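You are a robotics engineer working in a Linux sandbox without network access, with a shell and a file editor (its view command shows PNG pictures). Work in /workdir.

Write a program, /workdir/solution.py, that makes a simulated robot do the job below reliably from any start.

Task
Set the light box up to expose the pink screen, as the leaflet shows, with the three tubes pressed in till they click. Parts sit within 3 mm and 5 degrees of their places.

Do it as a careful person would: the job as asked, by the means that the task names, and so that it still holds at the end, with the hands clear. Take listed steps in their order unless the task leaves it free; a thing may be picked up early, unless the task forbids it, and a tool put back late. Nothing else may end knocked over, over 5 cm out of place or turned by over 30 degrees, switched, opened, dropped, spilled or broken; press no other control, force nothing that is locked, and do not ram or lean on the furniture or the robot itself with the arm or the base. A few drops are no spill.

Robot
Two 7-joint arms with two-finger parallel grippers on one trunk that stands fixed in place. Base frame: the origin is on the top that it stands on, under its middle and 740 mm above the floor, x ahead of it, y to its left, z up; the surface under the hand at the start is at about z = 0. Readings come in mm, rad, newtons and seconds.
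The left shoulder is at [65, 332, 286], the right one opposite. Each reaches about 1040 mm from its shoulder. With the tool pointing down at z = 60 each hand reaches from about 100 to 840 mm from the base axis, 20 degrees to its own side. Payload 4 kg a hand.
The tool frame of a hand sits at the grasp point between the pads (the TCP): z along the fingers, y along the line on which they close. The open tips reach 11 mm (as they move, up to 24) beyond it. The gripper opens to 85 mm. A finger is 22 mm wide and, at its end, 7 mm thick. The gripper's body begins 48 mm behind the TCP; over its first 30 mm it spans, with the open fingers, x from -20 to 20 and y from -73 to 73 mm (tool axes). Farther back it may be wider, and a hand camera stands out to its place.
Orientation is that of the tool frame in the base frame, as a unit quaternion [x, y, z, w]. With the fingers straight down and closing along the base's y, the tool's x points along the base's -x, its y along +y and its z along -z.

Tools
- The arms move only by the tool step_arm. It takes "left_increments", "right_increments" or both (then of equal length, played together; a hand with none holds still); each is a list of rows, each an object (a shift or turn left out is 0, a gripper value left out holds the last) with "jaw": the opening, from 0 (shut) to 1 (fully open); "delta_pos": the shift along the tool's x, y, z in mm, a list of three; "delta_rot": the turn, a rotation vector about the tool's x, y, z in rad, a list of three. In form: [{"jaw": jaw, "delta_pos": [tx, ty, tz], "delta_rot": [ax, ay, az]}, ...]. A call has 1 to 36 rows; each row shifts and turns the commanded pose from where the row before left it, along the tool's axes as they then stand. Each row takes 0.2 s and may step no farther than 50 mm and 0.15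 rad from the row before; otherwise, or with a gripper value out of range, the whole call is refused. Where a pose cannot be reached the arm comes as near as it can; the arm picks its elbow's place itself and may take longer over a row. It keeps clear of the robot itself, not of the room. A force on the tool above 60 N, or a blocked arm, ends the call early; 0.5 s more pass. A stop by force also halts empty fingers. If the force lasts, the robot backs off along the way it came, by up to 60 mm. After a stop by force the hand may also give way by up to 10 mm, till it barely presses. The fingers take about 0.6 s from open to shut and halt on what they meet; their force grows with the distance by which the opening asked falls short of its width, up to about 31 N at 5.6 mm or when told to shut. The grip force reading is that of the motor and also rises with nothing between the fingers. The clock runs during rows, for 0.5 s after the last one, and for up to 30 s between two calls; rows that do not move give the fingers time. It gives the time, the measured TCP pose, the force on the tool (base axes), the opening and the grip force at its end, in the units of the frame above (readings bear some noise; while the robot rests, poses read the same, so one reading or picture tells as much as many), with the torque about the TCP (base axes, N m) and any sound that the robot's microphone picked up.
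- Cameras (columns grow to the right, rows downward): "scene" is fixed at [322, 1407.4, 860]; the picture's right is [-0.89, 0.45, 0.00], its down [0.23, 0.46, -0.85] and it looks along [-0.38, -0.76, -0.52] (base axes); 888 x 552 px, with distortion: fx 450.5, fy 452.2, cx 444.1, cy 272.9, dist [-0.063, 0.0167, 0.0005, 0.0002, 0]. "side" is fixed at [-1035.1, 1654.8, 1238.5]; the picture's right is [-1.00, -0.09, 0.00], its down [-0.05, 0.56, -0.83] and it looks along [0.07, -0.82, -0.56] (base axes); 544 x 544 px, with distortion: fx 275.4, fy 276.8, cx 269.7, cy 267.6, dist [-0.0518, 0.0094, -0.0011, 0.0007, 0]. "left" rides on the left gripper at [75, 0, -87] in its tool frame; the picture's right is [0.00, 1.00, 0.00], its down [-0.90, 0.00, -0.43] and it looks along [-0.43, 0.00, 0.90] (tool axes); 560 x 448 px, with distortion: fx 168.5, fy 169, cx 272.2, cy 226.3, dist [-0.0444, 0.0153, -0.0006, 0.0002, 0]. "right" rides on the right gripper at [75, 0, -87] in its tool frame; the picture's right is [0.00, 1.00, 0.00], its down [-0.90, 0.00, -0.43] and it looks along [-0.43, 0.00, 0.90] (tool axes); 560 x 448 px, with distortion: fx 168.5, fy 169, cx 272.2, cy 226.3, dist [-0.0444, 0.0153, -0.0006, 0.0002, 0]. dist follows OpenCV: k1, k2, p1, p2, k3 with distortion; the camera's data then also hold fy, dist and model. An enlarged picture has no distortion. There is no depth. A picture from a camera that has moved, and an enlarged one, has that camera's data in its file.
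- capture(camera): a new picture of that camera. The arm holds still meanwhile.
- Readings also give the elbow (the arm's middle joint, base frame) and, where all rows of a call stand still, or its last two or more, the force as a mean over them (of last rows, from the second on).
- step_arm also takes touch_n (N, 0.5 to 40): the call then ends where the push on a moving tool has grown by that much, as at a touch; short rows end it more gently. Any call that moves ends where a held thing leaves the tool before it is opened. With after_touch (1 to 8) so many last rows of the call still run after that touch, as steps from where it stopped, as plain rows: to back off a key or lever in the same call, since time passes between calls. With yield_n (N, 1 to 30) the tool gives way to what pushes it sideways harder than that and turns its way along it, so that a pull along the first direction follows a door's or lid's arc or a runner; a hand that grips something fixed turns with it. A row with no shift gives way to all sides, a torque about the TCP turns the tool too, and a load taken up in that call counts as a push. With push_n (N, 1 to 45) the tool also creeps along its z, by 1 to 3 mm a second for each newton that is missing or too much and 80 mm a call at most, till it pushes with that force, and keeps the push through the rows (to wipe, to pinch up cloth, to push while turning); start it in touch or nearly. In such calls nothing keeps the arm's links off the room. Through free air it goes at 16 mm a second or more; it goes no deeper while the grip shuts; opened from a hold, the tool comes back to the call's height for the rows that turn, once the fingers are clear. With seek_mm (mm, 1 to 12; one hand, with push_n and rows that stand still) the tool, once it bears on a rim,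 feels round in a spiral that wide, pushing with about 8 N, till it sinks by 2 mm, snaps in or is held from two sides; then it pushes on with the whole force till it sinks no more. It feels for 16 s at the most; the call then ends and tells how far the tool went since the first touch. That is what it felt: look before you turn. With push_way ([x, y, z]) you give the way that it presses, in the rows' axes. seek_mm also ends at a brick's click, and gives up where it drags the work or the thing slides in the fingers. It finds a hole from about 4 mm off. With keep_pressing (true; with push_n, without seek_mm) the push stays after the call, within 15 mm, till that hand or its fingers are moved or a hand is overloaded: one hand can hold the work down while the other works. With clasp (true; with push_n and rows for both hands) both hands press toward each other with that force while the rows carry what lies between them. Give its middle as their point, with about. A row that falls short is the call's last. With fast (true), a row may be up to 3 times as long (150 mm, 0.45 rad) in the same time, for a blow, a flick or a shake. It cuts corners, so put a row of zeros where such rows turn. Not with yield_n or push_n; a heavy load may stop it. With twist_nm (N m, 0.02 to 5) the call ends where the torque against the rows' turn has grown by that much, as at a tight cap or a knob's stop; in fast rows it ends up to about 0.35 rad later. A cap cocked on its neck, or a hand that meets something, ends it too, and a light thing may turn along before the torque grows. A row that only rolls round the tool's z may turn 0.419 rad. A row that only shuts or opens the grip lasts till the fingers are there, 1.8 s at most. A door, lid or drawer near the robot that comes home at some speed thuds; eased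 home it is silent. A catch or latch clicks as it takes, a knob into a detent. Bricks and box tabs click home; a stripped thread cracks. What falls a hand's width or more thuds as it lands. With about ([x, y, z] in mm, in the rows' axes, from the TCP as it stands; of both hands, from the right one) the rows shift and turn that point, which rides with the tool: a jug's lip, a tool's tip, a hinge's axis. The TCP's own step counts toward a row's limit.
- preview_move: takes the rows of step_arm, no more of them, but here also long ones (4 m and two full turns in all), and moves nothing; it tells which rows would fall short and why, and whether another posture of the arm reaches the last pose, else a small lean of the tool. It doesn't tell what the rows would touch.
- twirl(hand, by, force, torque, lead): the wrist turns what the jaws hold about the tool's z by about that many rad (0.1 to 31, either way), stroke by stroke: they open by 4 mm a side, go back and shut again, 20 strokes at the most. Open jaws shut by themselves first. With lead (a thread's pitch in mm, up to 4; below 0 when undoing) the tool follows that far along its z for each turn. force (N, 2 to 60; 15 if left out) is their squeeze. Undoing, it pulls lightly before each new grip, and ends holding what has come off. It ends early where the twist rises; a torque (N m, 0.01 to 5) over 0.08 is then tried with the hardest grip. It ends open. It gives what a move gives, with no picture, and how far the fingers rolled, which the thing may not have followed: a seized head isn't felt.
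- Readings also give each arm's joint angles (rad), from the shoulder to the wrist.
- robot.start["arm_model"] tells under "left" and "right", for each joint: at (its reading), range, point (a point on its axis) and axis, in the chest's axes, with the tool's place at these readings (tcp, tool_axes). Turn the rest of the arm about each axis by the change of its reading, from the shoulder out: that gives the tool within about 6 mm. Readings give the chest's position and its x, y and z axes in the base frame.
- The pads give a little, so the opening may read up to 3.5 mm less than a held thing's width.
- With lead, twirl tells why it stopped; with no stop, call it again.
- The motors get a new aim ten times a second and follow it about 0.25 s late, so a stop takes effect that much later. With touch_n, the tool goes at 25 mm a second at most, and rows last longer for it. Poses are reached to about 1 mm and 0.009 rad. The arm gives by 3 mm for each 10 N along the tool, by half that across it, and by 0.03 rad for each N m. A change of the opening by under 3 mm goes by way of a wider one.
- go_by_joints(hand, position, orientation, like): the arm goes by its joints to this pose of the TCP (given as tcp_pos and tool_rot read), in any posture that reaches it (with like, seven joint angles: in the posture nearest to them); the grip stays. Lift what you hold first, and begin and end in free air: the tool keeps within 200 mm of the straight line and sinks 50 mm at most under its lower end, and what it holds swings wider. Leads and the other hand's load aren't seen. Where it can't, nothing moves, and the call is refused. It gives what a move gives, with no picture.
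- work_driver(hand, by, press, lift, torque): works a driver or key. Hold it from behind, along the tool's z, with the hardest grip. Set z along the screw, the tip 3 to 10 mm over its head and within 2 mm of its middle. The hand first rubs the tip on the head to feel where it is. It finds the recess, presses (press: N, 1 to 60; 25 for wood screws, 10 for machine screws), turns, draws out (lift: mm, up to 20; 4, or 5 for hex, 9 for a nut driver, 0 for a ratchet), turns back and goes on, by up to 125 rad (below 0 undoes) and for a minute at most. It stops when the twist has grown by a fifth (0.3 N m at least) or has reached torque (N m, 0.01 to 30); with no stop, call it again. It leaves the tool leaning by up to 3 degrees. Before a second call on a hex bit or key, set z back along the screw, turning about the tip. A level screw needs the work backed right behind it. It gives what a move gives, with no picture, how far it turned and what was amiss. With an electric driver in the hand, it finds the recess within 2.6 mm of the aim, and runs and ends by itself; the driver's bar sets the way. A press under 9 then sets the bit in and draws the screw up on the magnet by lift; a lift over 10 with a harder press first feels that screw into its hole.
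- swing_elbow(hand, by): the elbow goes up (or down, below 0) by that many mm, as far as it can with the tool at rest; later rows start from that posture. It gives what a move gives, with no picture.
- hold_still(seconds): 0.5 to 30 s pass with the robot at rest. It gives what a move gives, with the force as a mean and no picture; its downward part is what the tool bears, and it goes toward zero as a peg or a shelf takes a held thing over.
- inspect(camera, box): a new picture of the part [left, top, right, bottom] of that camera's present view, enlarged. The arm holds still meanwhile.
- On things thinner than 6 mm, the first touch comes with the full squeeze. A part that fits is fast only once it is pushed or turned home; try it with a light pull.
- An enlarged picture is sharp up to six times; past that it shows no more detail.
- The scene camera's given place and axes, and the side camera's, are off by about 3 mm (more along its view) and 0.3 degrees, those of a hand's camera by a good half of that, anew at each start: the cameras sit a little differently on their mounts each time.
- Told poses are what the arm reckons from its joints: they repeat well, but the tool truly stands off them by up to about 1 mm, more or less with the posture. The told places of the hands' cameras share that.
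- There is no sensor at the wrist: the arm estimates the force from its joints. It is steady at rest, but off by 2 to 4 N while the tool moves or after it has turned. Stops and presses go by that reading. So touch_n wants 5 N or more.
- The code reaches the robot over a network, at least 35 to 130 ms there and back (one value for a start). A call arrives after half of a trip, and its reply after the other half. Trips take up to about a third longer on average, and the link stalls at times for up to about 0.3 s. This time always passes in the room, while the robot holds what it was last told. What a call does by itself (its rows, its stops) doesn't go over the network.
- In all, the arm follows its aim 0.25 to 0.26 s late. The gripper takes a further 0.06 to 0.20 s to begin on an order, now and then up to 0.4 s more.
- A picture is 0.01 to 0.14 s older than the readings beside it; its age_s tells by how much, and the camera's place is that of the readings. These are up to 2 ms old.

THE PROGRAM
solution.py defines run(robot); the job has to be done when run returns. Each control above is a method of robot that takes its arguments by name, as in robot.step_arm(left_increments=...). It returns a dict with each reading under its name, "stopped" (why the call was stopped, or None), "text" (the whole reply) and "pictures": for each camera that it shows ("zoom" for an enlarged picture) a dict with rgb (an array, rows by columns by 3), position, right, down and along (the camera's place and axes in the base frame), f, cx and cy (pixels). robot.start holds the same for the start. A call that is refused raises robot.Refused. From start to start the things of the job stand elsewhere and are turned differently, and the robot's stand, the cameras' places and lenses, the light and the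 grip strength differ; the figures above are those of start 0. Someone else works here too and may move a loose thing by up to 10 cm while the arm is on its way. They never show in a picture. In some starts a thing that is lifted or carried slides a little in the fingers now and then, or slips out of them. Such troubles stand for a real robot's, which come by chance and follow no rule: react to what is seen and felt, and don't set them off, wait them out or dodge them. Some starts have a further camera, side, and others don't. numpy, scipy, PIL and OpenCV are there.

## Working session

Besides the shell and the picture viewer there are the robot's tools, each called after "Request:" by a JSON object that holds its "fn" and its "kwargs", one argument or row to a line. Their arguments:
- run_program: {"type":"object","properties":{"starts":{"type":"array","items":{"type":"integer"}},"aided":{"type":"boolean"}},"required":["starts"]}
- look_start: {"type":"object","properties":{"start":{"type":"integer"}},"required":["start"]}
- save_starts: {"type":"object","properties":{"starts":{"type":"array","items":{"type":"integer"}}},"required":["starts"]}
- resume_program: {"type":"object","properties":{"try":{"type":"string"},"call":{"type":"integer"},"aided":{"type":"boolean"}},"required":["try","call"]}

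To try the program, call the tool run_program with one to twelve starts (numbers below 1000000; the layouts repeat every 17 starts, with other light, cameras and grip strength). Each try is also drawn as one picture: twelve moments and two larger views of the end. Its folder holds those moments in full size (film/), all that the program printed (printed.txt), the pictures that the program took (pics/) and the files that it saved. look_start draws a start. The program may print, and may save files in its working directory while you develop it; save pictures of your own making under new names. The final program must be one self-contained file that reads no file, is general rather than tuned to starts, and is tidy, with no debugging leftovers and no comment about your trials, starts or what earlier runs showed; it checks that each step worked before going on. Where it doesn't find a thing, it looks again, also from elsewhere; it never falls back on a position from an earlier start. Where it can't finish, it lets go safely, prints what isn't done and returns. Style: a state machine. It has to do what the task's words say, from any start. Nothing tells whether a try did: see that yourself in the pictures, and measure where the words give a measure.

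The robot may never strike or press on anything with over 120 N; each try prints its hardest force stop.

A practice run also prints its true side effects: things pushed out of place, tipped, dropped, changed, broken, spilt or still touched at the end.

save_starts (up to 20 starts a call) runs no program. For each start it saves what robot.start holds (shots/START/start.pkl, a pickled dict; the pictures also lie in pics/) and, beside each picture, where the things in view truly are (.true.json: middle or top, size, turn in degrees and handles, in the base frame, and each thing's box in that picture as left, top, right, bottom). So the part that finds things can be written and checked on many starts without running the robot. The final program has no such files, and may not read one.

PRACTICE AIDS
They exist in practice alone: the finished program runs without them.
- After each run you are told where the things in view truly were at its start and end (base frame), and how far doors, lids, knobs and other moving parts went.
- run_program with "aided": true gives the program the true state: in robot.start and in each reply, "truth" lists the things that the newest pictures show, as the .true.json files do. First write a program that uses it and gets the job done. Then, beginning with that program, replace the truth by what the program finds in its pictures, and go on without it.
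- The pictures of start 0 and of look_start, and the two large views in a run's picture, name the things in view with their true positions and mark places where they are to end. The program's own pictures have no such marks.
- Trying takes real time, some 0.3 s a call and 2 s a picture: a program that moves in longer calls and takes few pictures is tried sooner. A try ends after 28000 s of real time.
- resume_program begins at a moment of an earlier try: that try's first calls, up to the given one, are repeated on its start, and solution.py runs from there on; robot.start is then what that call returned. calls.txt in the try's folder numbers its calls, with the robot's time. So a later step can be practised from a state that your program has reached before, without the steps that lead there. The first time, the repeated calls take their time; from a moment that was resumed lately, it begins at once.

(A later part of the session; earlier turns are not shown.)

```bash
cd /workdir && cat src/p4_planning.py
```

```text
# ---------------------------------------------------------------- reach and clearance

def posture(hand, tool):
    """The arm's joint angles for that tool pose with the elbow up, or None if out of reach."""
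    side = 1 if hand == "left" else -1
    wrist = apply(tool, -309.5 * Z) - (60, side * 330, 286)
    span, heading = np.linalg.norm(wrist), np.arctan2(wrist[1], wrist[0])
    if not 255 < span < 718:
        return None
    elbow = np.arccos((span ** 2 - 420 ** 2 - 314 ** 2) / (2 * 420 * 314))
    shoulder = np.arccos(wrist[2] / span) - np.arctan2(314 * np.sin(elbow), 420 + 314 * np.cos(elbow))
    rest = (turn(Z, heading) @ turn(Y, shoulder + elbow))[:3, :3].T @ tool[:3, :3]
    return np.array([-side * heading, shoulder, 0, elbow, side * np.arctan2(rest[1, 2], rest[0, 2]),
                     np.arccos(rest[2, 2].clip(-1, 1)), side * np.arctan2(-rest[2, 1], rest[2, 0])])


def strain(hand, tool):
    """How awkward that pose is for the arm: 0 with all joints free, infinite at their limits."""
    joints = posture(hand, tool)
    if joints is None:
        return np.inf
    nearness = np.array([ramp(abs(joints[0]), 1.7, 2.6), ramp(joints[3], 2.25, 2.5), ramp(joints[3], 0.9, 0.3),
                         ramp(abs(joints[4]), 1.0, 2.4), ramp(joints[5], 0.45, 0.12), ramp(joints[5], 1.7, 2.0),
                         ramp(abs(joints[6]), 2.3, 2.85)])
    return np.inf if nearness.max() >= 1 else 2 * (nearness ** 2).sum()


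@lru_cache(maxsize=64)
def hand_points(opening):
    """Points all over the hand and wrist in the tool frame, and the room that each needs."""
    tip = finger_reach(opening)
    camera_parts = [((-56, -33), (-17, 17), (-122, -85)), ((40, 99), (-20, 20), (-140, -82)),
                    ((0, 80), (-46, 46), (-165, -140))]
    points = np.concatenate([grid(*block, step=4.5 if block[2][1] > tip - 10 else 13)
                             for block in gripper_blocks(opening) + camera_parts])
    wrist = -np.arange(125, 340, 20)[:, None] * Z
    room = np.r_[np.minimum(0.8 + 0.05 * (tip - points[:, 2]), 6), np.full(len(wrist), 48)]
    return np.r_[points, wrist], room


def room_around(points, things, needed=0.0):
    """The least room that these points have to spare over the table and beside the things."""
    gaps = [points[:, 2]] + [thing.distance(points) for thing in things]
    return float((np.min(gaps, 0) - needed).min())


def hand_room(tool, opening, things):
    points, room = hand_points(round(opening))
    return room_around(apply(tool, points), things, room)


def raised(pose, height):
    return shift(z=height) @ pose


def backed_off(tool, distance):
    return tool @ shift(z=-distance)


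def sweep(start, goal, long_way, timing, bulge):
    """Poses from start to goal; the tool turns about the vertical the short or the long way."""
    *_, z, w = Rotation.from_matrix(goal[:3, :3] @ start[:3, :3].T).as_quat(canonical=True)
    yaw = 2 * np.arctan2(z, w)
    yaw -= np.copysign(2 * np.pi, yaw) * long_way
    unturned = turn(Z, -yaw) @ goal
    distance, angle = gap_between(start, goal)
    poses = []
    for share in np.linspace(0, 1, int(max((distance + bulge) / 20, max(angle, abs(yaw)) / 0.1)) + 2):
        turned = np.interp(share, (0, 0.5, 1), (0, timing, 1))
        pose = turn(Z, yaw * turned) @ blend(start, unturned, turned)
        pose[:3, 3] = start[:3, 3] + share * (goal[:3, 3] - start[:3, 3]) + bulge * np.sin(np.pi * share) * X
        poses.append(pose)
    return poses


def route(hand, start, goal, opening, things, load=None):
    """Poses that lead the hand to goal, low but well clear of all things, or None.

    load is the held thing in the tool frame. Near the ends, less room is asked where they have less.
    """
    def room(tool):
        spare = hand_room(tool, opening, things)
        return spare if load is None else min(spare, room_around(apply(tool @ load.pose, load.shape.skin), things))

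    def clear(tool):
        eased = [spare - 2 + 0.1 * np.linalg.norm(tool[:2, 3] - end[:2, 3]) for end, spare in at_ends]
        return room(tool) > min(12.0, *eased)

    at_ends = [(start, room(start)), (goal, room(goal))]
    for extra in (0, 25, 50, 80, 120, 170):
        ends = [raised(pose, max(0, min(start[2, 3], goal[2, 3]) + extra - pose[2, 3])) for pose in (start, goal)]
        for bulge, timing, long_way in itertools.product((0, 80, 170, -70), (0.5, 0.1, 0.9), (0, 1)):
            poses = sweep(*ends, long_way, timing, bulge)
            if all(strain(hand, pose) < np.inf for pose in poses[2:]) and all(map(clear, poses)):
                return poses + [goal]
    return None


# ---------------------------------------------------------------- grips

Grip = namedtuple("Grip", "cost pose width opening")
Plan = namedtuple("Plan", "cost hand grip goal")
HOVER, LIFT = 70.0, 30.0


def grip_at(cost, point, yaw, depth, width, gap, pitch=0, roll=0):
    """A grip whose fingertips end depth beyond a point of the part; angles in degrees."""
    pose = (shift(*point) @ turn(Z, np.radians(yaw)) @ turn(Y, np.radians(180 + pitch)) @ turn(X, np.radians(roll))
            @ shift(z=depth - finger_reach(width)))
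    return Grip(cost + (pitch / 16) ** 2 + (roll / 10) ** 2 + (gap < 5), pose, width, width + 2 * gap)


def deepest(depth, pitch):
    """The depth at which a leaning fingertip's lower corner goes that deep."""
    return (depth - 11 * abs(np.sin(np.radians(pitch)))) / np.cos(np.radians(pitch))


def tube_grips(gap):
    return [grip_at((x / 22) ** 2 + 0.8 * (5.5 - depth), (x, 0, 0), yaw, deepest(depth, pitch), 15, gap, pitch, roll)
            for x in (0, 12, -12, 24, -24, 38, -38, 52, -52, 64, -64) for yaw in (0, 180) for depth in (5.5, 3)
            for pitch in (0, 12, -12, 24, -24, 38, -38) for roll in (0, 12, -12)]


def bar_grips(cost, middle, depth, width, gap):
    return [grip_at(cost + (x / 12) ** 2, (x, side * middle[0], middle[1]), yaw, deepest(depth, pitch), width, gap, pitch)
            for side in (1, -1) for yaw in (0, 180) for x in (0, 12, -12, 25, -25) for pitch in (0, 12, -12, 24, -24)]


def glass_grips(gap):
    """Mainly across a corner of the frame, since the glass's weight can lever a bar out of a weak grip."""
    return bar_grips(12, (79, GLASS.top), 10.4, 12, gap) + [
        grip_at(0.5 * (y < 0) + abs(pitch) / 5, (x * 104.8, y * 74.5, GLASS.top), yaw - x * y * 55,
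                deepest(10.2, pitch), 36.8, gap, pitch)
        for x in (1, -1) for y in (1, -1) for yaw in (0, 180) for pitch in (0, 10, -10)]


def screen_grips(gap):
    return bar_grips(0, (61.5, SCREEN.top), 11.3, 20, gap)


def pad_grips(gap):
    return [grip_at(0.3 * (1 - side * np.cos(np.radians(yaw))), (side * PEG_X, 0, PEG_TOP - 15), yaw,
                    deepest(17, pitch), 15.4, gap, pitch)
            for side in (1, -1) for yaw in range(0, 360, 30) for pitch in range(-45, 46, 15)]


def ring_grips(gap):
    """From above; and for a ring on its side, across it or by its faces."""
    standing = [grip_at(0.2 * (11 - depth), (0, 0, 17), yaw, deepest(depth, pitch), 42, gap, pitch)
                for yaw in range(0, 360, 15) for depth in (11, 4) for pitch in range(-45, 46, 15)]
    across = [grip_at(8, (0, 0, 0), yaw, 10, 42, gap, pitch, roll)
              for yaw in (0, 180) for pitch in (0, 15, -15, 30, -30) for roll in (0, 15, -15)]
    by_faces = [grip_at(12, (0, 0, 0), yaw, 8, 28, gap, pitch) for yaw in (90, 270) for pitch in (0, 20, -20, 40, -40)]
    lying = [grip._replace(pose=inverse(AS_RING) @ grip.pose) for grip in across + by_faces]
    return standing + lying


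@lru_cache(maxsize=None)
def grips_for(shape):
    """The ways to hold a part, the best first, each with a wide and a narrow gap beside the open fingers."""
    grips = {TUBE: tube_grips, GLASS: glass_grips, SCREEN: screen_grips, PAD: pad_grips, RING: ring_grips}[shape]
    return sorted(grips(8) + grips(3.5), key=lambda grip: grip.cost)


def rolled_upright(pose, down=-Z):
    """A tube's pose rolled about its length so that its z is as opposed to down as it can be."""
    side = unit(np.cross(pose[:3, 0], down))
    return make_pose(np.stack([pose[:3, 0], side, np.cross(pose[:3, 0], side)], 1), pose[:3, 3])


def on_its_side(shape, pose):
    return shape is RING and abs(pose[2, 2]) < 0.55


def alike_poses(shape, pose):
    """The poses in which the part lies just as it does at pose."""
    if on_its_side(shape, pose):
        return [pose, pose @ FLIP]
    yaws = range(0, 360, 30) if shape is RING else (0,) if shape in (GLASS, BOX) else (0, 180)
    return [pose @ turn(Z, np.radians(yaw)) for yaw in yaws]


def tool_for(shape, goal, grip_pose):
    """The tool's pose that brings a part held so to goal; a tube is rolled till the tool stands upright."""
    if shape is TUBE:
        goal = goal @ inverse(rolled_upright(np.eye(4), grip_pose[:3, 2]))
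    return goal @ grip_pose


def visit_cost(hand, tool, opening, things, rises):
    """How awkward it is to come to that tool pose and to leave it; infinite if the hand cannot."""
    poses = [tool, backed_off(tool, HOVER), raised(tool, rises)]
    cost = max(strain(hand, pose) for pose in poses)
    if cost == np.inf:
        return cost
    for pose in poses + [raised(tool, rises / 2)]:
        if hand_room(pose, opening, things) < 0:
            return np.inf
    beside = min(hand_room(raised(tool, 2) @ shift(*way), opening, things) for way in (2 * X + 2 * Y, -2 * X - 2 * Y))
    return cost + 1.5 * (beside < 0)


def best_goal(hand, part, grip, goals, things, budget):
    """The cheapest (cost, pose) within the budget of the goals to which the part can be carried in that grip."""
    best = (budget, None)
    lifted, load = raised(part.pose @ grip.pose, LIFT), Thing(part.shape, inverse(grip.pose))
    for cost, goal in goals:
        tool = tool_for(part.shape, goal, grip.pose)
        cost += visit_cost(hand, tool, grip.width + 8, things, HOVER) if cost < best[0] else 0
        if cost < best[0] and route(hand, lifted, raised(tool, HOVER), grip.width, things, load):
            best = (cost, goal)
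    return best


def plan_move(part, goals, others, ready=None, shunned=()):
    """The best hand, grip and goal for moving the part to one of the (cost, pose) goals, or None.

    The ready hand is preferred. Grips near a shunned (hand, tool pose), where something went wrong, cost more.
    """
    best = Plan(np.inf, None, None, None)
    for grip in grips_for(part.shape):
        if grip.cost >= best.cost:
            break
        tool = part.pose @ grip.pose
        alike = [hand for hand, pose in shunned if np.all(np.less(gap_between(tool, pose), (20, 0.5)))]
        for hand, side in zip(HANDS, (1, -1)):
            cost = grip.cost + 1.5 * alike.count(hand) + 0.4 * (hand != ready) + max(0, -side * tool[1, 3] / 300)
            cost += visit_cost(hand, tool, grip.opening, [part, *others], LIFT) if cost < best.cost else 0
            if cost < best.cost - 0.05:
                extra, goal = best_goal(hand, part, grip, goals, others, best.cost - cost)
                best = best if goal is None else Plan(cost + extra, hand, grip, goal)
    return best if best.hand else None


def staging_goals(part, others):
    """(cost, pose) places near the box, on the table or a board, where the part can be put down.

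    A ring on its side is best stood up, or set on its edge so that it tips onto its face.
    """
    heights = relief(others)
    near, around = (cv2.dilate(heights, np.ones((size, size))) for size in (13, 41))
    box = next(thing for thing in others if thing.shape is BOX)
    goals = []
    for x, y, yaw in itertools.product(range(170, 500, 30), range(-330, 331, 30), range(0, 360, 45)):
        pose = shift(x, box.position[1] + y) @ turn(Z, np.radians(yaw))
        cells = cells_of(apply(pose, part.shape.supports))
        uneven = np.ptp(heights[cells]) > 2
        if near[cells].max() < BOARD_TOP + 2 and not (uneven and part.shape in (TUBE, RING)):
            cost = gap_between(pose, part.pose)[0] / 300 + 2 * uneven + 2 * (around[cells].max() > BOARD_TOP + 2)
            goals.append((cost, raised(pose, heights[cells].max() - part.shape.bounds[2, 0])))
    goals = sorted(goals, key=lambda goal: goal[0])[:80]
    if on_its_side(part.shape, part.pose):
        standing, on_edge, lying = np.eye(4), shift(z=12) @ turn(Y, 0.6), shift(z=21) @ AS_RING
        goals = [(cost + extra, pose @ way @ flip) for extra, way in ((0, standing), (1, on_edge), (10, lying))
                 for cost, pose in goals for flip in (np.eye(4), FLIP)]
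    return goals


def grip_cost(part, others):
    """The cost of the best grip that a hand has room for."""
    return next((grip.cost for grip in grips_for(part.shape) for hand in HANDS
                 if visit_cost(hand, part.pose @ grip.pose, grip.opening, [part, *others], LIFT) < np.inf), 40)


def plan_push(tube, others):
    """(hand, start, end) of the best push with shut fingers that slides a hemmed-in tube along its length."""
    flat = shift(*tube.position) @ turn(Z, yaw_of(tube.pose))
    tall = [thing for thing in others if thing.shape not in (TUBE_BOARD, PAD_BOARD)]
    best = (np.inf, None)
    for way, length in itertools.product((1, -1), (40, 80, 120, 160)):
        slide = [shift(*(share * way * length * flat[:3, 0])) for share in np.linspace(0, 1, 7)]
        if min(thing.distance(apply(step @ tube.pose, TUBE.skin)).min() for step in slide for thing in tall) < -1.5:
            continue
        afterwards = length / 40 + grip_cost(Thing(TUBE, slide[-1] @ tube.pose), others)
        for hand, yaw, aside, roll in itertools.product(HANDS, (0, 90, 180, 270), (0, 5, -5, 9, -9), (0, 10, -10)):
            behind = TUBE.bounds[0, 1] + (16 if yaw % 180 == 0 else 18)
            start = flat @ turn(X, np.radians(roll)) @ grip_at(0, (-way * behind, aside, 0), yaw, 3, 0, 0).pose
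            cost = afterwards + abs(aside) / 5 + abs(roll) / 10 + (yaw % 180 > 0)
            if cost < best[0]:
                cost += max(visit_cost(hand, step @ start, 0, others, LIFT) for step in slide)
                best = min(best, (cost, (hand, start, slide[-1] @ start)), key=lambda pair: pair[0])
    return best[1]
```

```bash
cd /workdir && cat src/p5_arm.py && sed -n 1,300p src/p6_job.py
```

```text
# ---------------------------------------------------------------- one arm

GIVE = 0.3                            # mm that a pressing hand gives for each newton


class Arm:
    """Moves one hand, works its gripper and takes pictures with its camera."""

    def __init__(self, robot, hand):
        self.robot, self.hand = robot, hand
        self.mount = NOMINAL_MOUNT
        self.parked = False
        self.reply = robot.start
        self.aim = self.pose          # the commanded pose, as well as it is known
        self.clicked = False          # whether a click was heard, and no pop since
        self.clicks = 0               # all clicks heard, less the pops

    def reading(self, name):
        return self.reply[f"{self.hand}_{name}"]

    @property
    def pose(self):
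        return make_pose(Rotation.from_quat(self.reading("tool_rot")).as_matrix(), self.reading("tcp_pos"))

    @property
    def width(self):
        return self.reading("width")

    @property
    def push(self):
        """The upward force on the tool."""
        return self.reading("contact_force")[2]

    def ask(self, control, **arguments):
        """The reply of one of the robot's controls, with note taken of the sounds in it."""
        try:
            reply = getattr(self.robot, control)(**arguments)
        except self.robot.Refused as refusal:
            raise Trouble(f"{control} was refused: {refusal}") from refusal
        heard = " ".join(line for line in reply["text"].splitlines() if line.startswith("heard"))
        for sound in re.findall("snap|click|pop", heard):
            self.clicked = sound != "pop"
            self.clicks += 1 if self.clicked else -1
        return reply

    def call(self, control, **arguments):
        """Runs a control that gives readings; tells why it was stopped, if it was."""
        self.reply = self.ask(control, **arguments)
        if self.reply["stopped"]:
            self.aim = self.pose
        return self.reply["stopped"]

    def rest(self):
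        self.call("hold_still", seconds=0.5)

    def follow(self, poses, step=25.0, **guard):
        """Leads the tool through the poses; tells whether a guard's touch ended that early."""
        aims = [self.aim]
        for pose in poses:
            distance, angle = gap_between(aims[-1], pose)
            count = int(np.ceil(max(distance / step, angle / 0.14) - 1e-3))
            aims += [blend(aims[-1], pose, (k + 1) / count) for k in range(count)]
        rows = [{"delta_pos": apply(inverse(a), b[:3, 3]).tolist(), "delta_rot": rotation_between(a, b).tolist()}
                for a, b in zip(aims, aims[1:])]
        self.parked = False
        for first in range(0, len(rows), 36):
            increments = {f"{self.hand}_increments": rows[first:first + 36]}
            if len(poses) > 2 and "fall short" in self.ask("preview_move", **increments)["text"]:
                raise Trouble(f"the {self.hand} arm cannot follow that way")
            stopped = self.call("step_arm", **increments, **guard)
            if stopped and guard and "as much as was asked" in stopped:
                return True
            if stopped:
                raise Trouble(stopped)
            self.aim = aims[min(first + 36, len(rows))]
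        return False

    def go(self, *poses, within=1.5):
        """Moves through free air and makes sure that the tool arrives at the last pose.

        Small misses are mostly the joints' play, so they are only partly corrected.
        """
        for way in [poses] + [poses[-1:]] * 3:
            self.follow(way)
            distance, angle = gap_between(self.pose, poses[-1])
            self.aim = blend(self.aim, self.pose, 0.4 if distance < 2 and angle < 0.02 else 1)
            if distance < within and angle < within / 100 or distance > 25 or angle > 0.2:
                break
        if distance > 3 or angle > 0.03:
            raise Trouble(f"the {self.hand} hand fell {distance:.0f} mm and {np.degrees(angle):.0f} degrees short")

    def feel(self, goal, force=6.0):
        """Moves slowly toward goal till the push grows by that force; gives the way that is left."""
        self.follow([goal], step=3.0, touch_n=force)
        return gap_between(self.pose, goal)[0]

    def press(self, force):
        """Presses down with about that force, and takes it off again."""
        aim, height = self.aim, self.pose[2, 3]
        self.follow([raised(aim, -GIVE * force)], step=2)
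        self.follow([raised(aim, self.pose[2, 3] - height)])

    def ease(self, rest_push):
        """Draws back till the tool no longer presses on what is under it."""
        for _ in range(3):
            if self.push - rest_push > 2.5:
                self.follow([raised(self.aim, GIVE * min(self.push - rest_push, 30))])

    def jump(self, goal):
        """Goes by the joints to a pose high over the table, with the elbow up."""
        joints = posture(self.hand, goal)
        self.parked = False
        stopped = self.call("go_by_joints", hand=self.hand, position=goal[:3, 3].tolist(),
                            orientation=Rotation.from_matrix(goal[:3, :3]).as_quat().tolist(),
                            **({} if joints is None else {"like": joints.tolist()}))
        self.aim = self.pose
        if stopped or gap_between(self.pose, goal)[0] > 8:
            raise Trouble(stopped or f"the {self.hand} hand was held up on its way")

    def fly(self, goal):
        """Jumps to goal, by way of the open room before the shoulder if the direct way fails."""
        try:
            self.jump(goal)
        except Trouble:
            self.jump(pointing_down(370, 200 if self.hand == "left" else -200, 330, np.pi))
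            self.jump(goal)

    def set_jaws(self, opening):
        if abs(opening - self.width) > 1 or opening == 0:
            self.call("step_arm", **{f"{self.hand}_increments": [{"jaw": float(np.clip(opening / 85, 0, 1))}] * 2})

    def picture(self):
        self.rest()
        return self.ask("capture", camera=self.hand)["pictures"][self.hand]

    def look(self, closely_at=None):
        """A view from where the hand is, and an enlarged one of the points closely_at if given."""
        views = [View(self.picture(), self.pose, self.mount, self.width)]
        points = [] if closely_at is None else closely_at[views[0].shows(closely_at)]
        if len(points):
            pixels = views[0].pixels(points)
            low, high = (pixels.min(0) - 14).clip(0), np.minimum(pixels.max(0) + 14, views[0].rgb.shape[1::-1])
            zoom = self.ask("inspect", camera=self.hand, box=[int(value) for value in (*low, *high)])
            views.append(View(zoom["pictures"]["zoom"], self.pose, self.mount, self.width))
        return views


# ---------------------------------------------------------------- the job

# A step of the leaflet: the part, what it goes on, its seats there, and the height above a seat at which they first meet.
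Step = namedtuple("Step", "shape base seats entry")
STEPS = [Step(TUBE, BOX, [shift(0, row, CLIP_HEIGHT) for row in CLIP_ROWS], 21.0),
         Step(GLASS, BOX, [shift(z=RIM)], PIN_TOP - RIM),
         Step(SCREEN, GLASS, [shift(z=PANE_TOP)], GLASS.top - PANE_TOP),
         Step(PAD, SCREEN, [shift(z=MESH_TOP)], SCREEN.top - MESH_TOP),
         Step(RING, PAD, [shift(x, 0, PAD_TOP) for x in (PEG_X, -PEG_X)], PEG_TOP - PAD_TOP)]
PARTS = [step.shape for step in STEPS]
BOARDS = [TUBE_BOARD, PAD_BOARD]

# For each thing: how many there are, the usual height of its origin, and how far a first guess at its pose may be off.
Sought = namedtuple("Sought", "count level spread")
SOUGHT = {BOX: Sought(1, 0, (3, 3, 1, 0.3, 0.3, 2)),
          GLASS: Sought(1, 6, (3, 3, 4, 2, 2, 2)),
          SCREEN: Sought(1, 6, (3, 3, 4, 2.5, 2.5, 2)),
          PAD: Sought(1, 5, (3, 3, 4, 3.5, 3.5, 3)),
          TUBE: Sought(3, 12, (3, 3, 4, 0, 4, 3)),
          RING: Sought(2, 4, (4, 4, 4, 12, 12, 0)),
          LYING_RING: Sought(1, 24, (4, 4, 4, 0, 6, 12)),
          PAD_BOARD: Sought(1, 0, (4, 4, 0.3, 0, 0, 2)),
          TUBE_BOARD: Sought(1, 0, (4, 4, 0.3, 0, 0, 2)),
          LEAFLET: Sought(1, 0, (8, 8, 0.3, 0, 0, 2))}
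BELIEVABLE, SURE = 0.25, 0.42         # scores
MOST_SETBACKS = 15

HIGH = 250.0                          # from this height on, a hand may go by its joints
PARKS = {"left": pointing_down(80, 545, 340, np.pi), "right": pointing_down(80, -545, 340, np.pi)}


def survey_poses(hand, visit):
    """Where a hand looks from; each further visit is from other places."""
    side = 1 if hand == "left" else -1
    x, y, z = ((350, 0, 290), (290, 60, 290), (420, -60, 290))[visit % 3]
    along = [pointing_down(x, side * (y + offset), z, -side * np.pi / 2) for offset in (20, 220, 420)]
    return along + [pointing_down(x - 90, side * (y + 130), z, np.pi)]


def tidied(shape, pose):
    """A measured pose with a tube's roll taken out, a ring's top upward, and not sunk into the table."""
    if shape is TUBE:
        pose = rolled_upright(pose)
    elif shape is RING and pose[2, 2] < -0.55:
        pose = pose @ FLIP
    return raised(pose, max(0, -0.7 - apply(pose, shape.skin)[:, 2].min()))


def sighting(shape, pose, views, others):
    """What the views make of the guess that a thing of that shape lies at that pose."""
    if on_its_side(shape, pose):
        seen = sighting(LYING_RING, rolled_upright(pose @ inverse(AS_RING)), views, others)
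        return Thing(RING, rolled_upright(seen.pose) @ AS_RING, seen.score)
    return confirm(Thing(shape, pose), views, SOUGHT[shape].spread, others)


def search(shape, views, area, others, level, guesses=()):
    """The shape's believable poses in the area, the best first, that are not taken up by its twins or the box."""
    poses = likely_poses(shape, views, area, level, 2 + 2 * SOUGHT[shape].count)
    poses += guesses
    if shape in (BOX, GLASS):
        poses += [pose @ turn(Z, np.pi) for pose in poses]
    found = [sighting(shape, pose, views, others) for pose in poses]
    kept = []
    for thing in sorted(found, key=lambda thing: -thing.score):
        points = apply(thing.pose, shape.skin)
        solids = [other for other in kept + others if other.shape in (shape, BOX)]
        if thing.score > BELIEVABLE and all(solid.distance(points).min() > -3.5 for solid in solids):
            kept.append(Thing(shape, tidied(shape, thing.pose), thing.score))
    return kept


def lying_ring_guesses(views, area, level, count):
    poses = likely_poses(LYING_RING, views, area, level, count)
    return [pose @ turn(Z, yaw) @ AS_RING for pose in poses for yaw in np.arange(4) * np.pi / 4]


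def places_after_fall(shape, views, place, others):
    """Guesses at where a part lies that was lost at that place, with known things of its colour left out of view."""
    lookalikes = (RING, GLASS, BOX, LEAFLET) if shape is RING else (shape,)
    views = [view.without([thing for thing in others if thing.shape in lookalikes]) for view in views]
    guesses = fallen_poses(shape, views, place, others)
    if shape is RING:
        guesses += [pose @ AS_RING for pose in fallen_poses(LYING_RING, views, place, others)]
        guesses += lying_ring_guesses(views, TABLE_AREA, SOUGHT[LYING_RING].level, 12)
    return guesses


def search_boards(views, others):
    """The two boards, which look much alike: the best pair that lies apart, else the best one."""
    found = [search(shape, views, TABLE_AREA, others, 0) for shape in BOARDS]
    choices = [[a, b] for a, b in itertools.product(*found) if gap_between(a.pose, b.pose)[0] > 200]
    choices += [boards[:1] for boards in found]
    return max(choices, key=lambda boards: sum(thing.score for thing in boards))


def misfit(shape, pose, seat):
    """How far a part is from a seat: sideways and in height (mm), and in angle (degrees)."""
    local = inverse(seat) @ pose
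    if shape is RING:
        angle = tilt_of(local)
    elif shape is TUBE:
        angle = np.arccos(min(1.0, abs(local[0, 0])))
    else:
        angle = min(gap_between(alike, local)[1] for alike in alike_poses(shape, np.eye(4)))
    return np.hypot(local[0, 3], local[1, 3]), abs(local[2, 3]), np.degrees(angle)


def lies_on(part, box):
    points = apply(inverse(box.pose) @ part.pose, part.shape.supports)
    return np.all(np.abs(points[:, :2]) < BOX.bounds[:2, 1] - 5, axis=1).any()


def sits_in(part, seat):
    limits = {TUBE: (3.0, 5.0, 4.0), RING: (3.0, 3.0, 5.0)}.get(part.shape, (3.0, 3.0, 2.0))
    return bool(np.all(np.less(misfit(part.shape, part.pose, seat), limits)))


class Job:
    """The state machine. Each state is a method that gives the next state, or None at the end."""

    def __init__(self, robot):
        self.arms = {hand: Arm(robot, hand) for hand in HANDS}
        self.arm = self.arms["right"]
        self.things = [Thing(STAND, np.eye(4))]
        self.seated = {}              # part -> index of its seat
        self.setbacks = 0             # since the last part was seated
        self.surveys = 0
        self.tubes_redone = False
        self.shunned = []             # the (hand, tool pose) of each grip tried since then
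        self.step = STEPS[0]
        self.part = self.plan = None
        self.staging = False          # whether the part goes to the table instead of its seat
        self.held = None              # the held part in the tool frame
        self.pinched = None           # the part's point that was between the fingertips when they shut
        self.rest_push = 0.0          # the force reading while the held part touches nothing
        self.tries = 0                # at seating the held part

    def run(self):
        state = self.survey
        while state and self.setbacks < MOST_SETBACKS:
            try:
                state = state()
            except Trouble as trouble:
                print(f"{state.__name__}: {trouble}")
                self.setbacks += 1
                state = self.recover
        self.finish()

    # ---- what is known

    def all_of(self, shape):
        return [thing for thing in self.things if thing.shape is shape]

    def others(self, *things):
        return [thing for thing in self.things if thing not in things]

    def seated_of(self, shape):
        return [seat for part, seat in self.seated.items() if part.shape is shape]

    @property
    def base(self):
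        return self.all_of(self.step.base)[0]

    @property
    def stack(self):
        return self.all_of(BOX) + list(self.seated)

    def move_stack(self, base_pose):
        """Takes the base to lie at that pose, with all that is fitted under and in it."""
        change = base_pose @ inverse(self.base.pose)
        for thing in self.stack:
            thing.pose = change @ thing.pose

    def free_seats(self):
        taken = self.seated_of(self.step.shape)
        return {index: self.base.pose @ seat for index, seat in enumerate(self.step.seats) if index not in taken}

    def find_again(self, thing, views):
        """A thing's pose, sought at and around its last place; None if it is not in sight."""
        reach = 125 + np.hypot(*thing.shape.bounds[:2, 1])
        area = [(middle - reach, middle + reach) for middle in thing.position[:2]]
        guesses = [thing.pose]
        if on_its_side(thing.shape, thing.pose):
            guesses += lying_ring_guesses(views, area, thing.position[2], 3)
        for found in search(thing.shape, views, area, self.others(thing), thing.position[2], guesses):
            if found.score > SURE or gap_between(found.pose, thing.pose)[0] < 12:
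                return min(alike_poses(thing.shape, found.pose), key=lambda pose: gap_between(pose, thing.pose)[1])
        return None

    def find_all(self, shape, views, before):
        """The things of that shape not yet in place, given all things as they were last known.

        A thing that a later step needs may just be covered, and is then taken to lie where it lay.
        Any other is also sought where it may have fallen, and gets the score 0 if it is not found.
        """
        count = SOUGHT[shape].count - len(self.all_of(shape))
        known = [thing for thing in before if thing.shape is shape and thing not in self.things]
        guesses = [thing.pose for thing in known]
        found = search(shape, views, TABLE_AREA, self.things, SOUGHT[shape].level, guesses) if count else []
        sure = [thing for thing in found if thing.score > SURE]
        lost = [thing for thing in known if all(gap_between(thing.pose, other.pose)[0] > 12 for other in sure)]
        if known and shape is not self.step.shape and all(thing.score for thing in lost):
            return (sure + lost)[:count]
        if lost and shape in PARTS:
            for thing in lost:
                rest = [other for other in before if other.score and other is not thing]
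                guesses += places_after_fall(shape, views, thing.position, rest)
            found = search(shape, views, TABLE_AREA, self.things, SOUGHT[shape].level, guesses)
        unseen = [thing.pose for thing in lost] + [shift(300, 0, 0)] * count
        return (found + [Thing(shape, pose, 0.0) for pose in unseen])[:count]

    def plan_for(self, part, seats):
        """How to move the part to a seat or, when staging, to a free place."""
        others = self.others(part)
        goals = staging_goals(part, others) if self.staging else [] if on_its_side(part.shape, part.pose) else seats
        return plan_move(part, goals, others, self.arm.hand, self.shunned)

    def holds_part(self):
        return self.held is not None and -5 < self.arm.width - self.plan.grip.width < 3

    def measure_held(self, views):
        """Measures how the part lies in the fingers, between whose pads it can slide and turn; tells if it could."""
        arm, held = self.arm, self.held
        if not self.holds_part():
            raise Trouble(f"the {held.shape.name} has left the fingers")
        guess = Thing(held.shape, arm.pose @ held.pose)
        pivot = inverse(held.pose) @ shift(z=finger_reach(arm.width) - 6)
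        sag, swivel = {GLASS: (1.8, 0.6), SCREEN: (0.7, 0.3), PAD: (0.4, 1.0)}.get(held.shape, (0.4, 0.4))
        steady, slid = (fit(guess, views, spread, self.stack, pivot=pivot) for spread in (
            (1, 0.4, 1, sag, 1.5, swivel), (4, 0.4, 4, sag, 6, swivel * (4 if held.shape is PAD else 1))))
        hanging = apply(inverse(arm.pose) @ slid.pose, self.pinched)[2] > finger_reach(arm.width) - 3.5
        best = slid if hanging and slid.score > steady.score + 0.05 else steady
        self.part.pose = best.pose if best.score > BELIEVABLE else guess.pose
        held.pose = inverse(arm.pose) @ self.part.pose
        return best.score > BELIEVABLE

    # ---- moving

    def rise(self, arm):
        """Takes an empty hand up to where it may go by its joints."""
        if arm.pose[2, 3] < HIGH - 10:
            arm.follow([self.high_over(arm.hand, arm.pose)])

    def high_over(self, hand, tool):
        """The pose from which a hand comes down to that one: straight behind it, or else straight over it."""
        height = max(0, HIGH - tool[2, 3])
        poses = [backed_off(tool, height / max(-tool[2, 2], 0.5)), raised(tool, height)]
        return max(poses, key=lambda pose: (strain(hand, pose) < np.inf) + (hand_room(pose, 85, self.things) > 0))

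    def park(self, arm):
        if not arm.parked:
            self.rise(arm)
            arm.fly(PARKS[arm.hand])
            arm.parked = True

    def take_up(self, hand):
        """Makes that hand the working one, with the other out of its way."""
        for arm in self.arms.values():
            if arm.hand != hand:
                self.park(arm)
        self.arm = self.arms[hand]

    def travel(self, goal):
        """Takes the empty working hand to goal: a short way directly, a long one from above."""
        arm = self.arm
        near = np.all(np.less(gap_between(arm.pose, goal), (150, 0.8)))
        poses = route(arm.hand, arm.pose, goal, arm.width, self.things) if near else None
        if poses is None:
            self.rise(arm)
            arm.fly(self.high_over(arm.hand, goal))
        arm.go(*poses or [goal])

    def vantage(self, tool):
        """A pose behind and beside that one, from which the camera sees the place from another side."""
        poses = [backed_off(tool, back) @ shift(y=aside) for back in (120, 90) for aside in (55, -55)]
        usable = [pose for pose in poses if hand_room(pose, self.arm.width, self.things) > 10]
        return min(usable + [backed_off(tool, HOVER)], key=lambda pose: round(min(strain(self.arm.hand, pose), 99) / 2))

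    def look_twice(self, tool):
        """Measures the part from two places behind that tool pose; tells whether it lay as expected."""
        part, expected, looks = self.part, self.part.pose, []
        for pose in (self.vantage(tool), backed_off(tool, 45), None):
            if pose is not None:
                self.travel(pose)
                looks.append(self.arm.look(outline(part) if looks else None))
            seen = self.find_again(part, sum(looks, []) if pose is None else looks[-1])
            if seen is None:
                raise Trouble(f"the {part.shape.name} is not in sight")
            if pose is None or gap_between(seen, expected)[0] > 12:
                part.pose = seen
                break
        return np.all(np.less(gap_between(part.pose, expected), (8, 0.25)))

    def tool_over(self, goal, height):
        return raised(tool_for(self.held.shape, goal, inverse(self.held.pose)), height)

    def carry_to(self, goal, height):
```

```bash
cd /workdir && sed -n 300,580p src/p6_job.py
```

```text
    def carry_to(self, goal, height):
        arm = self.arm
        poses = route(arm.hand, arm.pose, self.tool_over(goal, height), arm.width, self.others(self.part), self.held)
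        if poses is None:
            raise Trouble(f"no way to carry the {self.part.shape.name}")
        arm.go(*poses)

    def let_go(self):
        """Opens the fingers a little, with no load on them."""
        arm = self.arm
        arm.ease(self.rest_push + (0 if self.part.shape is TUBE else 3))
        self.part.pose = tidied(self.part.shape, arm.pose @ self.held.pose)
        self.held = None
        arm.set_jaws(max(arm.width, self.plan.grip.width) + 9)

    def draw_back(self):
        self.arm.follow([backed_off(self.arm.aim, 24)], step=6)
        self.arm.follow([backed_off(self.arm.aim, HOVER - 24)])

    # ---- states

    def survey(self):
        """Looks over the whole table with both hands and finds the things not yet in place."""
        views = []
        for hand in sorted(HANDS, key=lambda hand: hand != self.arm.hand):
            self.take_up(hand)
            arm = self.arm
            self.rise(arm)
            arm.set_jaws(85)
            shots = []
            for pose in survey_poses(hand, self.surveys):
                arm.fly(pose)
                shots.append((arm.picture(), arm.pose))
            arm.mount = calibrate_mount([picture for picture, _ in shots])
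            views += [View(picture, tool, arm.mount, arm.width) for picture, tool in shots]
        self.surveys += 1
        before, self.things = self.things, self.all_of(STAND) + (self.stack if self.seated else [])
        base_pose = self.find_again(self.base, views) if self.seated else None
        if base_pose is not None:
            self.move_stack(base_pose)
        for shape in [BOX, LEAFLET] + PARTS[1:-1] + [TUBE, RING]:
            self.things += self.find_all(shape, views, before)
        self.things += search_boards(views, self.things)
        missing = [thing.shape.name for thing in self.things if not thing.score and thing.shape is not LEAFLET]
        self.things = [thing for thing in self.things if thing.score or thing.shape is not LEAFLET]
        if missing:
            raise Trouble("not found: " + ", ".join(missing))
        return self.choose

    def choose(self):
        """Picks the next part by the leaflet's order, first one that lies on the box, and plans how to move it."""
        clicked_in = sum(arm.clicks for arm in self.arms.values())
        if clicked_in < len(self.seated) and not self.seated_of(GLASS) and not self.tubes_redone:
            print("choose: a tube has popped out of its clips")
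            self.seated, self.tubes_redone = {}, True
        steps = [step for step in STEPS if set(self.all_of(step.shape)) - set(self.seated)]
        if not steps:
            return None
        self.step = steps[0]
        loose = [part for part in self.all_of(self.step.shape) if part not in self.seated]
        loose = [part for part in loose if lies_on(part, self.stack[0])] or loose
        seats = [(0.01 * index, pose) for index, seat in self.free_seats().items()
                 for pose in alike_poses(self.step.shape, seat)]
        for self.staging in (False, True):
            plans = [(self.plan_for(part, seats), part) for part in loose]
            plans = [(plan, part) for plan, part in plans if plan]
            if plans:
                self.plan, self.part = min(plans, key=lambda pair: pair[0].cost)
                return self.sight_pins if self.part.shape is GLASS and not self.staging else self.approach
        self.part = loose[0]
        return self.push

    def sight_pins(self):
        """Measures the box with the hand that is to bring the glass, which will hide it."""
        box, plan = self.base, self.plan
        self.take_up(plan.hand)
        self.arm.set_jaws(85)
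        tool, views = plan.goal @ plan.grip.pose, []
        for pose in (self.vantage(raised(tool, 30)), backed_off(tool, HOVER)):
            self.travel(pose)
            views += self.arm.look(outline(box))
        ways = [fit(Thing(BOX, box.pose @ turn(Z, yaw)), views, SOUGHT[BOX].spread, self.others(box)) for yaw in (0, np.pi)]
        if max(way.score for way in ways) < 0.35:
            raise Trouble("the light box cannot be made out")
        if ways[1].score > ways[0].score:
            box.pose = ways[1].pose
            self.setbacks += 1
            return self.choose
        self.plan = plan._replace(goal=ways[0].pose @ inverse(box.pose) @ plan.goal)
        self.move_stack(ways[0].pose)
        return self.approach

    def push(self):
        """Slides a tube that no grip can reach along its length."""
        part = self.part
        push = plan_push(part, self.others(part)) if part.shape is TUBE else None
        if push is None:
            raise Trouble(f"no way to get at the {part.shape.name}")
        hand, start, end = push
        self.take_up(hand)
        arm, planned_for = self.arm, part.position
        self.setbacks += 1
        arm.set_jaws(85)
        if not self.look_twice(shift(*(part.position - start[:3, 3]) * (1, 1, 0)) @ raised(start, 45)):
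            return self.choose
        start, end = (shift(*(part.position - planned_for) * (1, 1, 0)) @ pose for pose in (start, end))
        arm.set_jaws(0)
        self.travel(backed_off(start, HOVER))
        arm.go(backed_off(start, 32), within=0.9)
        if arm.feel(start) > 4:
            raise Trouble("the fingers met something beside the tube")
        arm.feel(end, 8)
        way = (arm.pose[:3, 3] - start[:3, 3]) * (1, 1, 0)
        part.pose = shift(*unit(way) * max(0, np.linalg.norm(way) - 10)) @ part.pose
        arm.follow([blend(arm.aim, start, 3 / max(gap_between(arm.aim, start)[0], 3))])
        self.draw_back()
        return self.choose

    def approach(self):
        """Brings the open hand over the part and makes sure of where the part lies."""
        part, grip = self.part, self.plan.grip
        self.take_up(self.plan.hand)
        self.arm.set_jaws(grip.opening)
        self.shunned.append((self.plan.hand, part.pose @ grip.pose))
        as_expected = self.look_twice(part.pose @ grip.pose)
        if as_expected and visit_cost(self.arm.hand, part.pose @ grip.pose, grip.opening - 2, self.things, LIFT) < np.inf:
            return self.grip
        self.shunned.pop()
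        self.setbacks += 0.5
        return self.choose

    def grip(self):
        """Lowers the fingers round the part, shuts them and lifts it."""
        arm, part, grip = self.arm, self.part, self.plan.grip
        tool = part.pose @ grip.pose
        arm.go(backed_off(tool, 32), within=0.9)
        left = arm.feel(tool)
        if left > 2.5:
            raise Trouble(f"the fingers met something {left:.0f} mm before their place")
        arm.set_jaws(0)
        if not -5 < arm.width - grip.width < 3:
            raise Trouble(f"the fingers shut to {arm.width:.1f} mm, not {grip.width:.0f}")
        in_hand = inverse(arm.pose) @ part.pose
        in_hand[1, 3] = inverse(grip.pose)[1, 3]
        self.held, self.tries = Thing(part.shape, in_hand), 0
        self.pinched = apply(inverse(in_hand), finger_reach(grip.width) * Z)
        arm.follow([raised(arm.aim, LIFT + 10 * (part.shape is GLASS))], step=6)
        return self.carry

    def carry(self):
        """Carries the part low over the table to above its place."""
        self.measure_held(self.arm.look())
        self.carry_to(self.plan.goal, 25 if self.staging else self.step.entry + 22)
        return self.put_down if self.staging else self.align

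    def put_down(self):
        """Sets the part down on the table to grip it anew."""
        self.measure_held(self.arm.look())
        self.rest_push = self.arm.push
        self.arm.feel(self.tool_over(self.plan.goal, -BOARD_TOP))
        self.let_go()
        self.draw_back()
        self.setbacks += 1
        return self.choose

    def align(self):
        """Lines the part up just over its seat, measuring both in the same pictures."""
        arm, base = self.arm, self.base
        seat = inverse(base.pose) @ self.plan.goal
        for look in range(5):
            held = Thing(self.held.shape, arm.pose @ self.held.pose)
            views = arm.look(np.r_[outline(held), outline(base)] if look else None)
            if not self.measure_held(views):
                raise Trouble(f"the {held.shape.name} cannot be made out in the fingers")
            seen = fit(base, views, (2, 2, 0.7, 0.25, 0.25, 0.5), self.others(base))
            if seen.score < 0.3:
                raise Trouble(f"the {base.shape.name} cannot be made out")
            if self.part.shape is not GLASS:
                self.move_stack(seen.pose)
            self.plan = self.plan._replace(goal=base.pose @ seat)
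            over = self.tool_over(self.plan.goal, self.step.entry + 5)
            distance, angle = gap_between(arm.pose, over)
            arm.go(over, within=1.0)
            if look and distance < 2 and angle < 0.025:
                return self.seat
        raise Trouble(f"the {self.part.shape.name} does not come to rest in the fingers")

    def seat(self):
        """Lowers the part till its seat bears it."""
        arm, part, goal = self.arm, self.part, self.plan.goal
        self.rest_push, arm.clicked = arm.push, False
        self.tries += 1
        arm.feel(self.tool_over(goal, -5), 14 if part.shape is TUBE else 7)
        self.measure_held(arm.look())
        if arm.clicked and part.shape is TUBE or misfit(part.shape, part.pose, goal)[1] < 2.5:
            return self.release
        if self.tries >= 4:
            raise Trouble(f"the {part.shape.name} does not go in")
        print(f"seat: the {part.shape.name} stopped short of its seat")
        arm.follow([raised(arm.aim, goal[2, 3] + self.step.entry + 15 - part.position[2])], step=6)
        return self.align

    def release(self):
        """Lets go of the seated part; a tube has to have clicked and to stay so."""
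        self.let_go()
        return self.press if self.part.shape is TUBE and not self.arm.clicked else self.check

    def press(self):
        """Takes the tube in its clips again and presses it down."""
        arm = self.arm
        self.tries += 1
        if self.tries > 7:
            raise Trouble("the tube does not click in")
        self.rest_push = arm.push
        arm.set_jaws(0)
        self.held = Thing(TUBE, inverse(arm.pose) @ self.part.pose)
        arm.press(12 + 3 * self.tries)
        return self.release

    def check(self):
        """Sees whether the part sits in its place."""
        arm, part, base = self.arm, self.part, self.base
        self.draw_back()
        arm.set_jaws(85)
        views = arm.look(np.r_[outline(part), outline(base)])
        self.move_stack(fit(base, views, (1, 1, 0.7, 0.25, 0.25, 0.4), self.others(base)).pose)
        seen = fit(part, views, np.multiply(SOUGHT[part.shape].spread, 0.4), self.others(part))
        part.pose = seen.pose
        for index, seat in self.free_seats().items():
            if seen.score > 0.3 and sits_in(part, seat) and (arm.clicked or part.shape is not TUBE):
                self.seated[part], self.setbacks, self.shunned = index, 0, []
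                print(f"the {part.shape.name} is in place")
                return self.choose
        raise Trouble(f"the {part.shape.name} does not sit right")

    def recover(self):
        """Empties the hand and takes it clear, to begin anew from a look over the table."""
        arm = self.arm
        arm.rest()
        if self.holds_part():
            self.put_back()
        elif self.held:
            self.part.pose, self.held = arm.pose @ self.held.pose, None
        elif arm.reading("grip_force") > 10:
            arm.set_jaws(arm.width + 9)
        self.draw_back()
        return self.survey

    def put_back(self):
        """Lays the held part down on a free place nearby, or else right below."""
        arm, part, others = self.arm, self.part, self.others(self.part)
        try:
            arm.follow([raised(arm.aim, 25)], step=6)
            part.pose = arm.pose @ self.held.pose
            _, place = best_goal(arm.hand, part, self.plan.grip, staging_goals(part, others), others, np.inf)
            if place is not None:
                self.carry_to(place, 25)
        except Trouble as trouble:
            print(f"put_back: {trouble}")
        self.rest_push = arm.push
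        arm.feel(raised(arm.aim, 15 - arm.aim[2, 3]))
        self.let_go()

    def finish(self):
        """Takes both hands clear and tells what is not done."""
        for action in [self.recover] * bool(self.held) + [partial(self.park, arm) for arm in self.arms.values()]:
            try:
                action()
            except Trouble as trouble:
                print(f"finish: {trouble}")
        undone = [shape.name for shape in PARTS for _ in range(SOUGHT[shape].count - len(self.seated_of(shape)))]
        print("not done: " + ", ".join(undone) if undone else "the light box is set up")


def run(robot):
    Job(robot).run()
```

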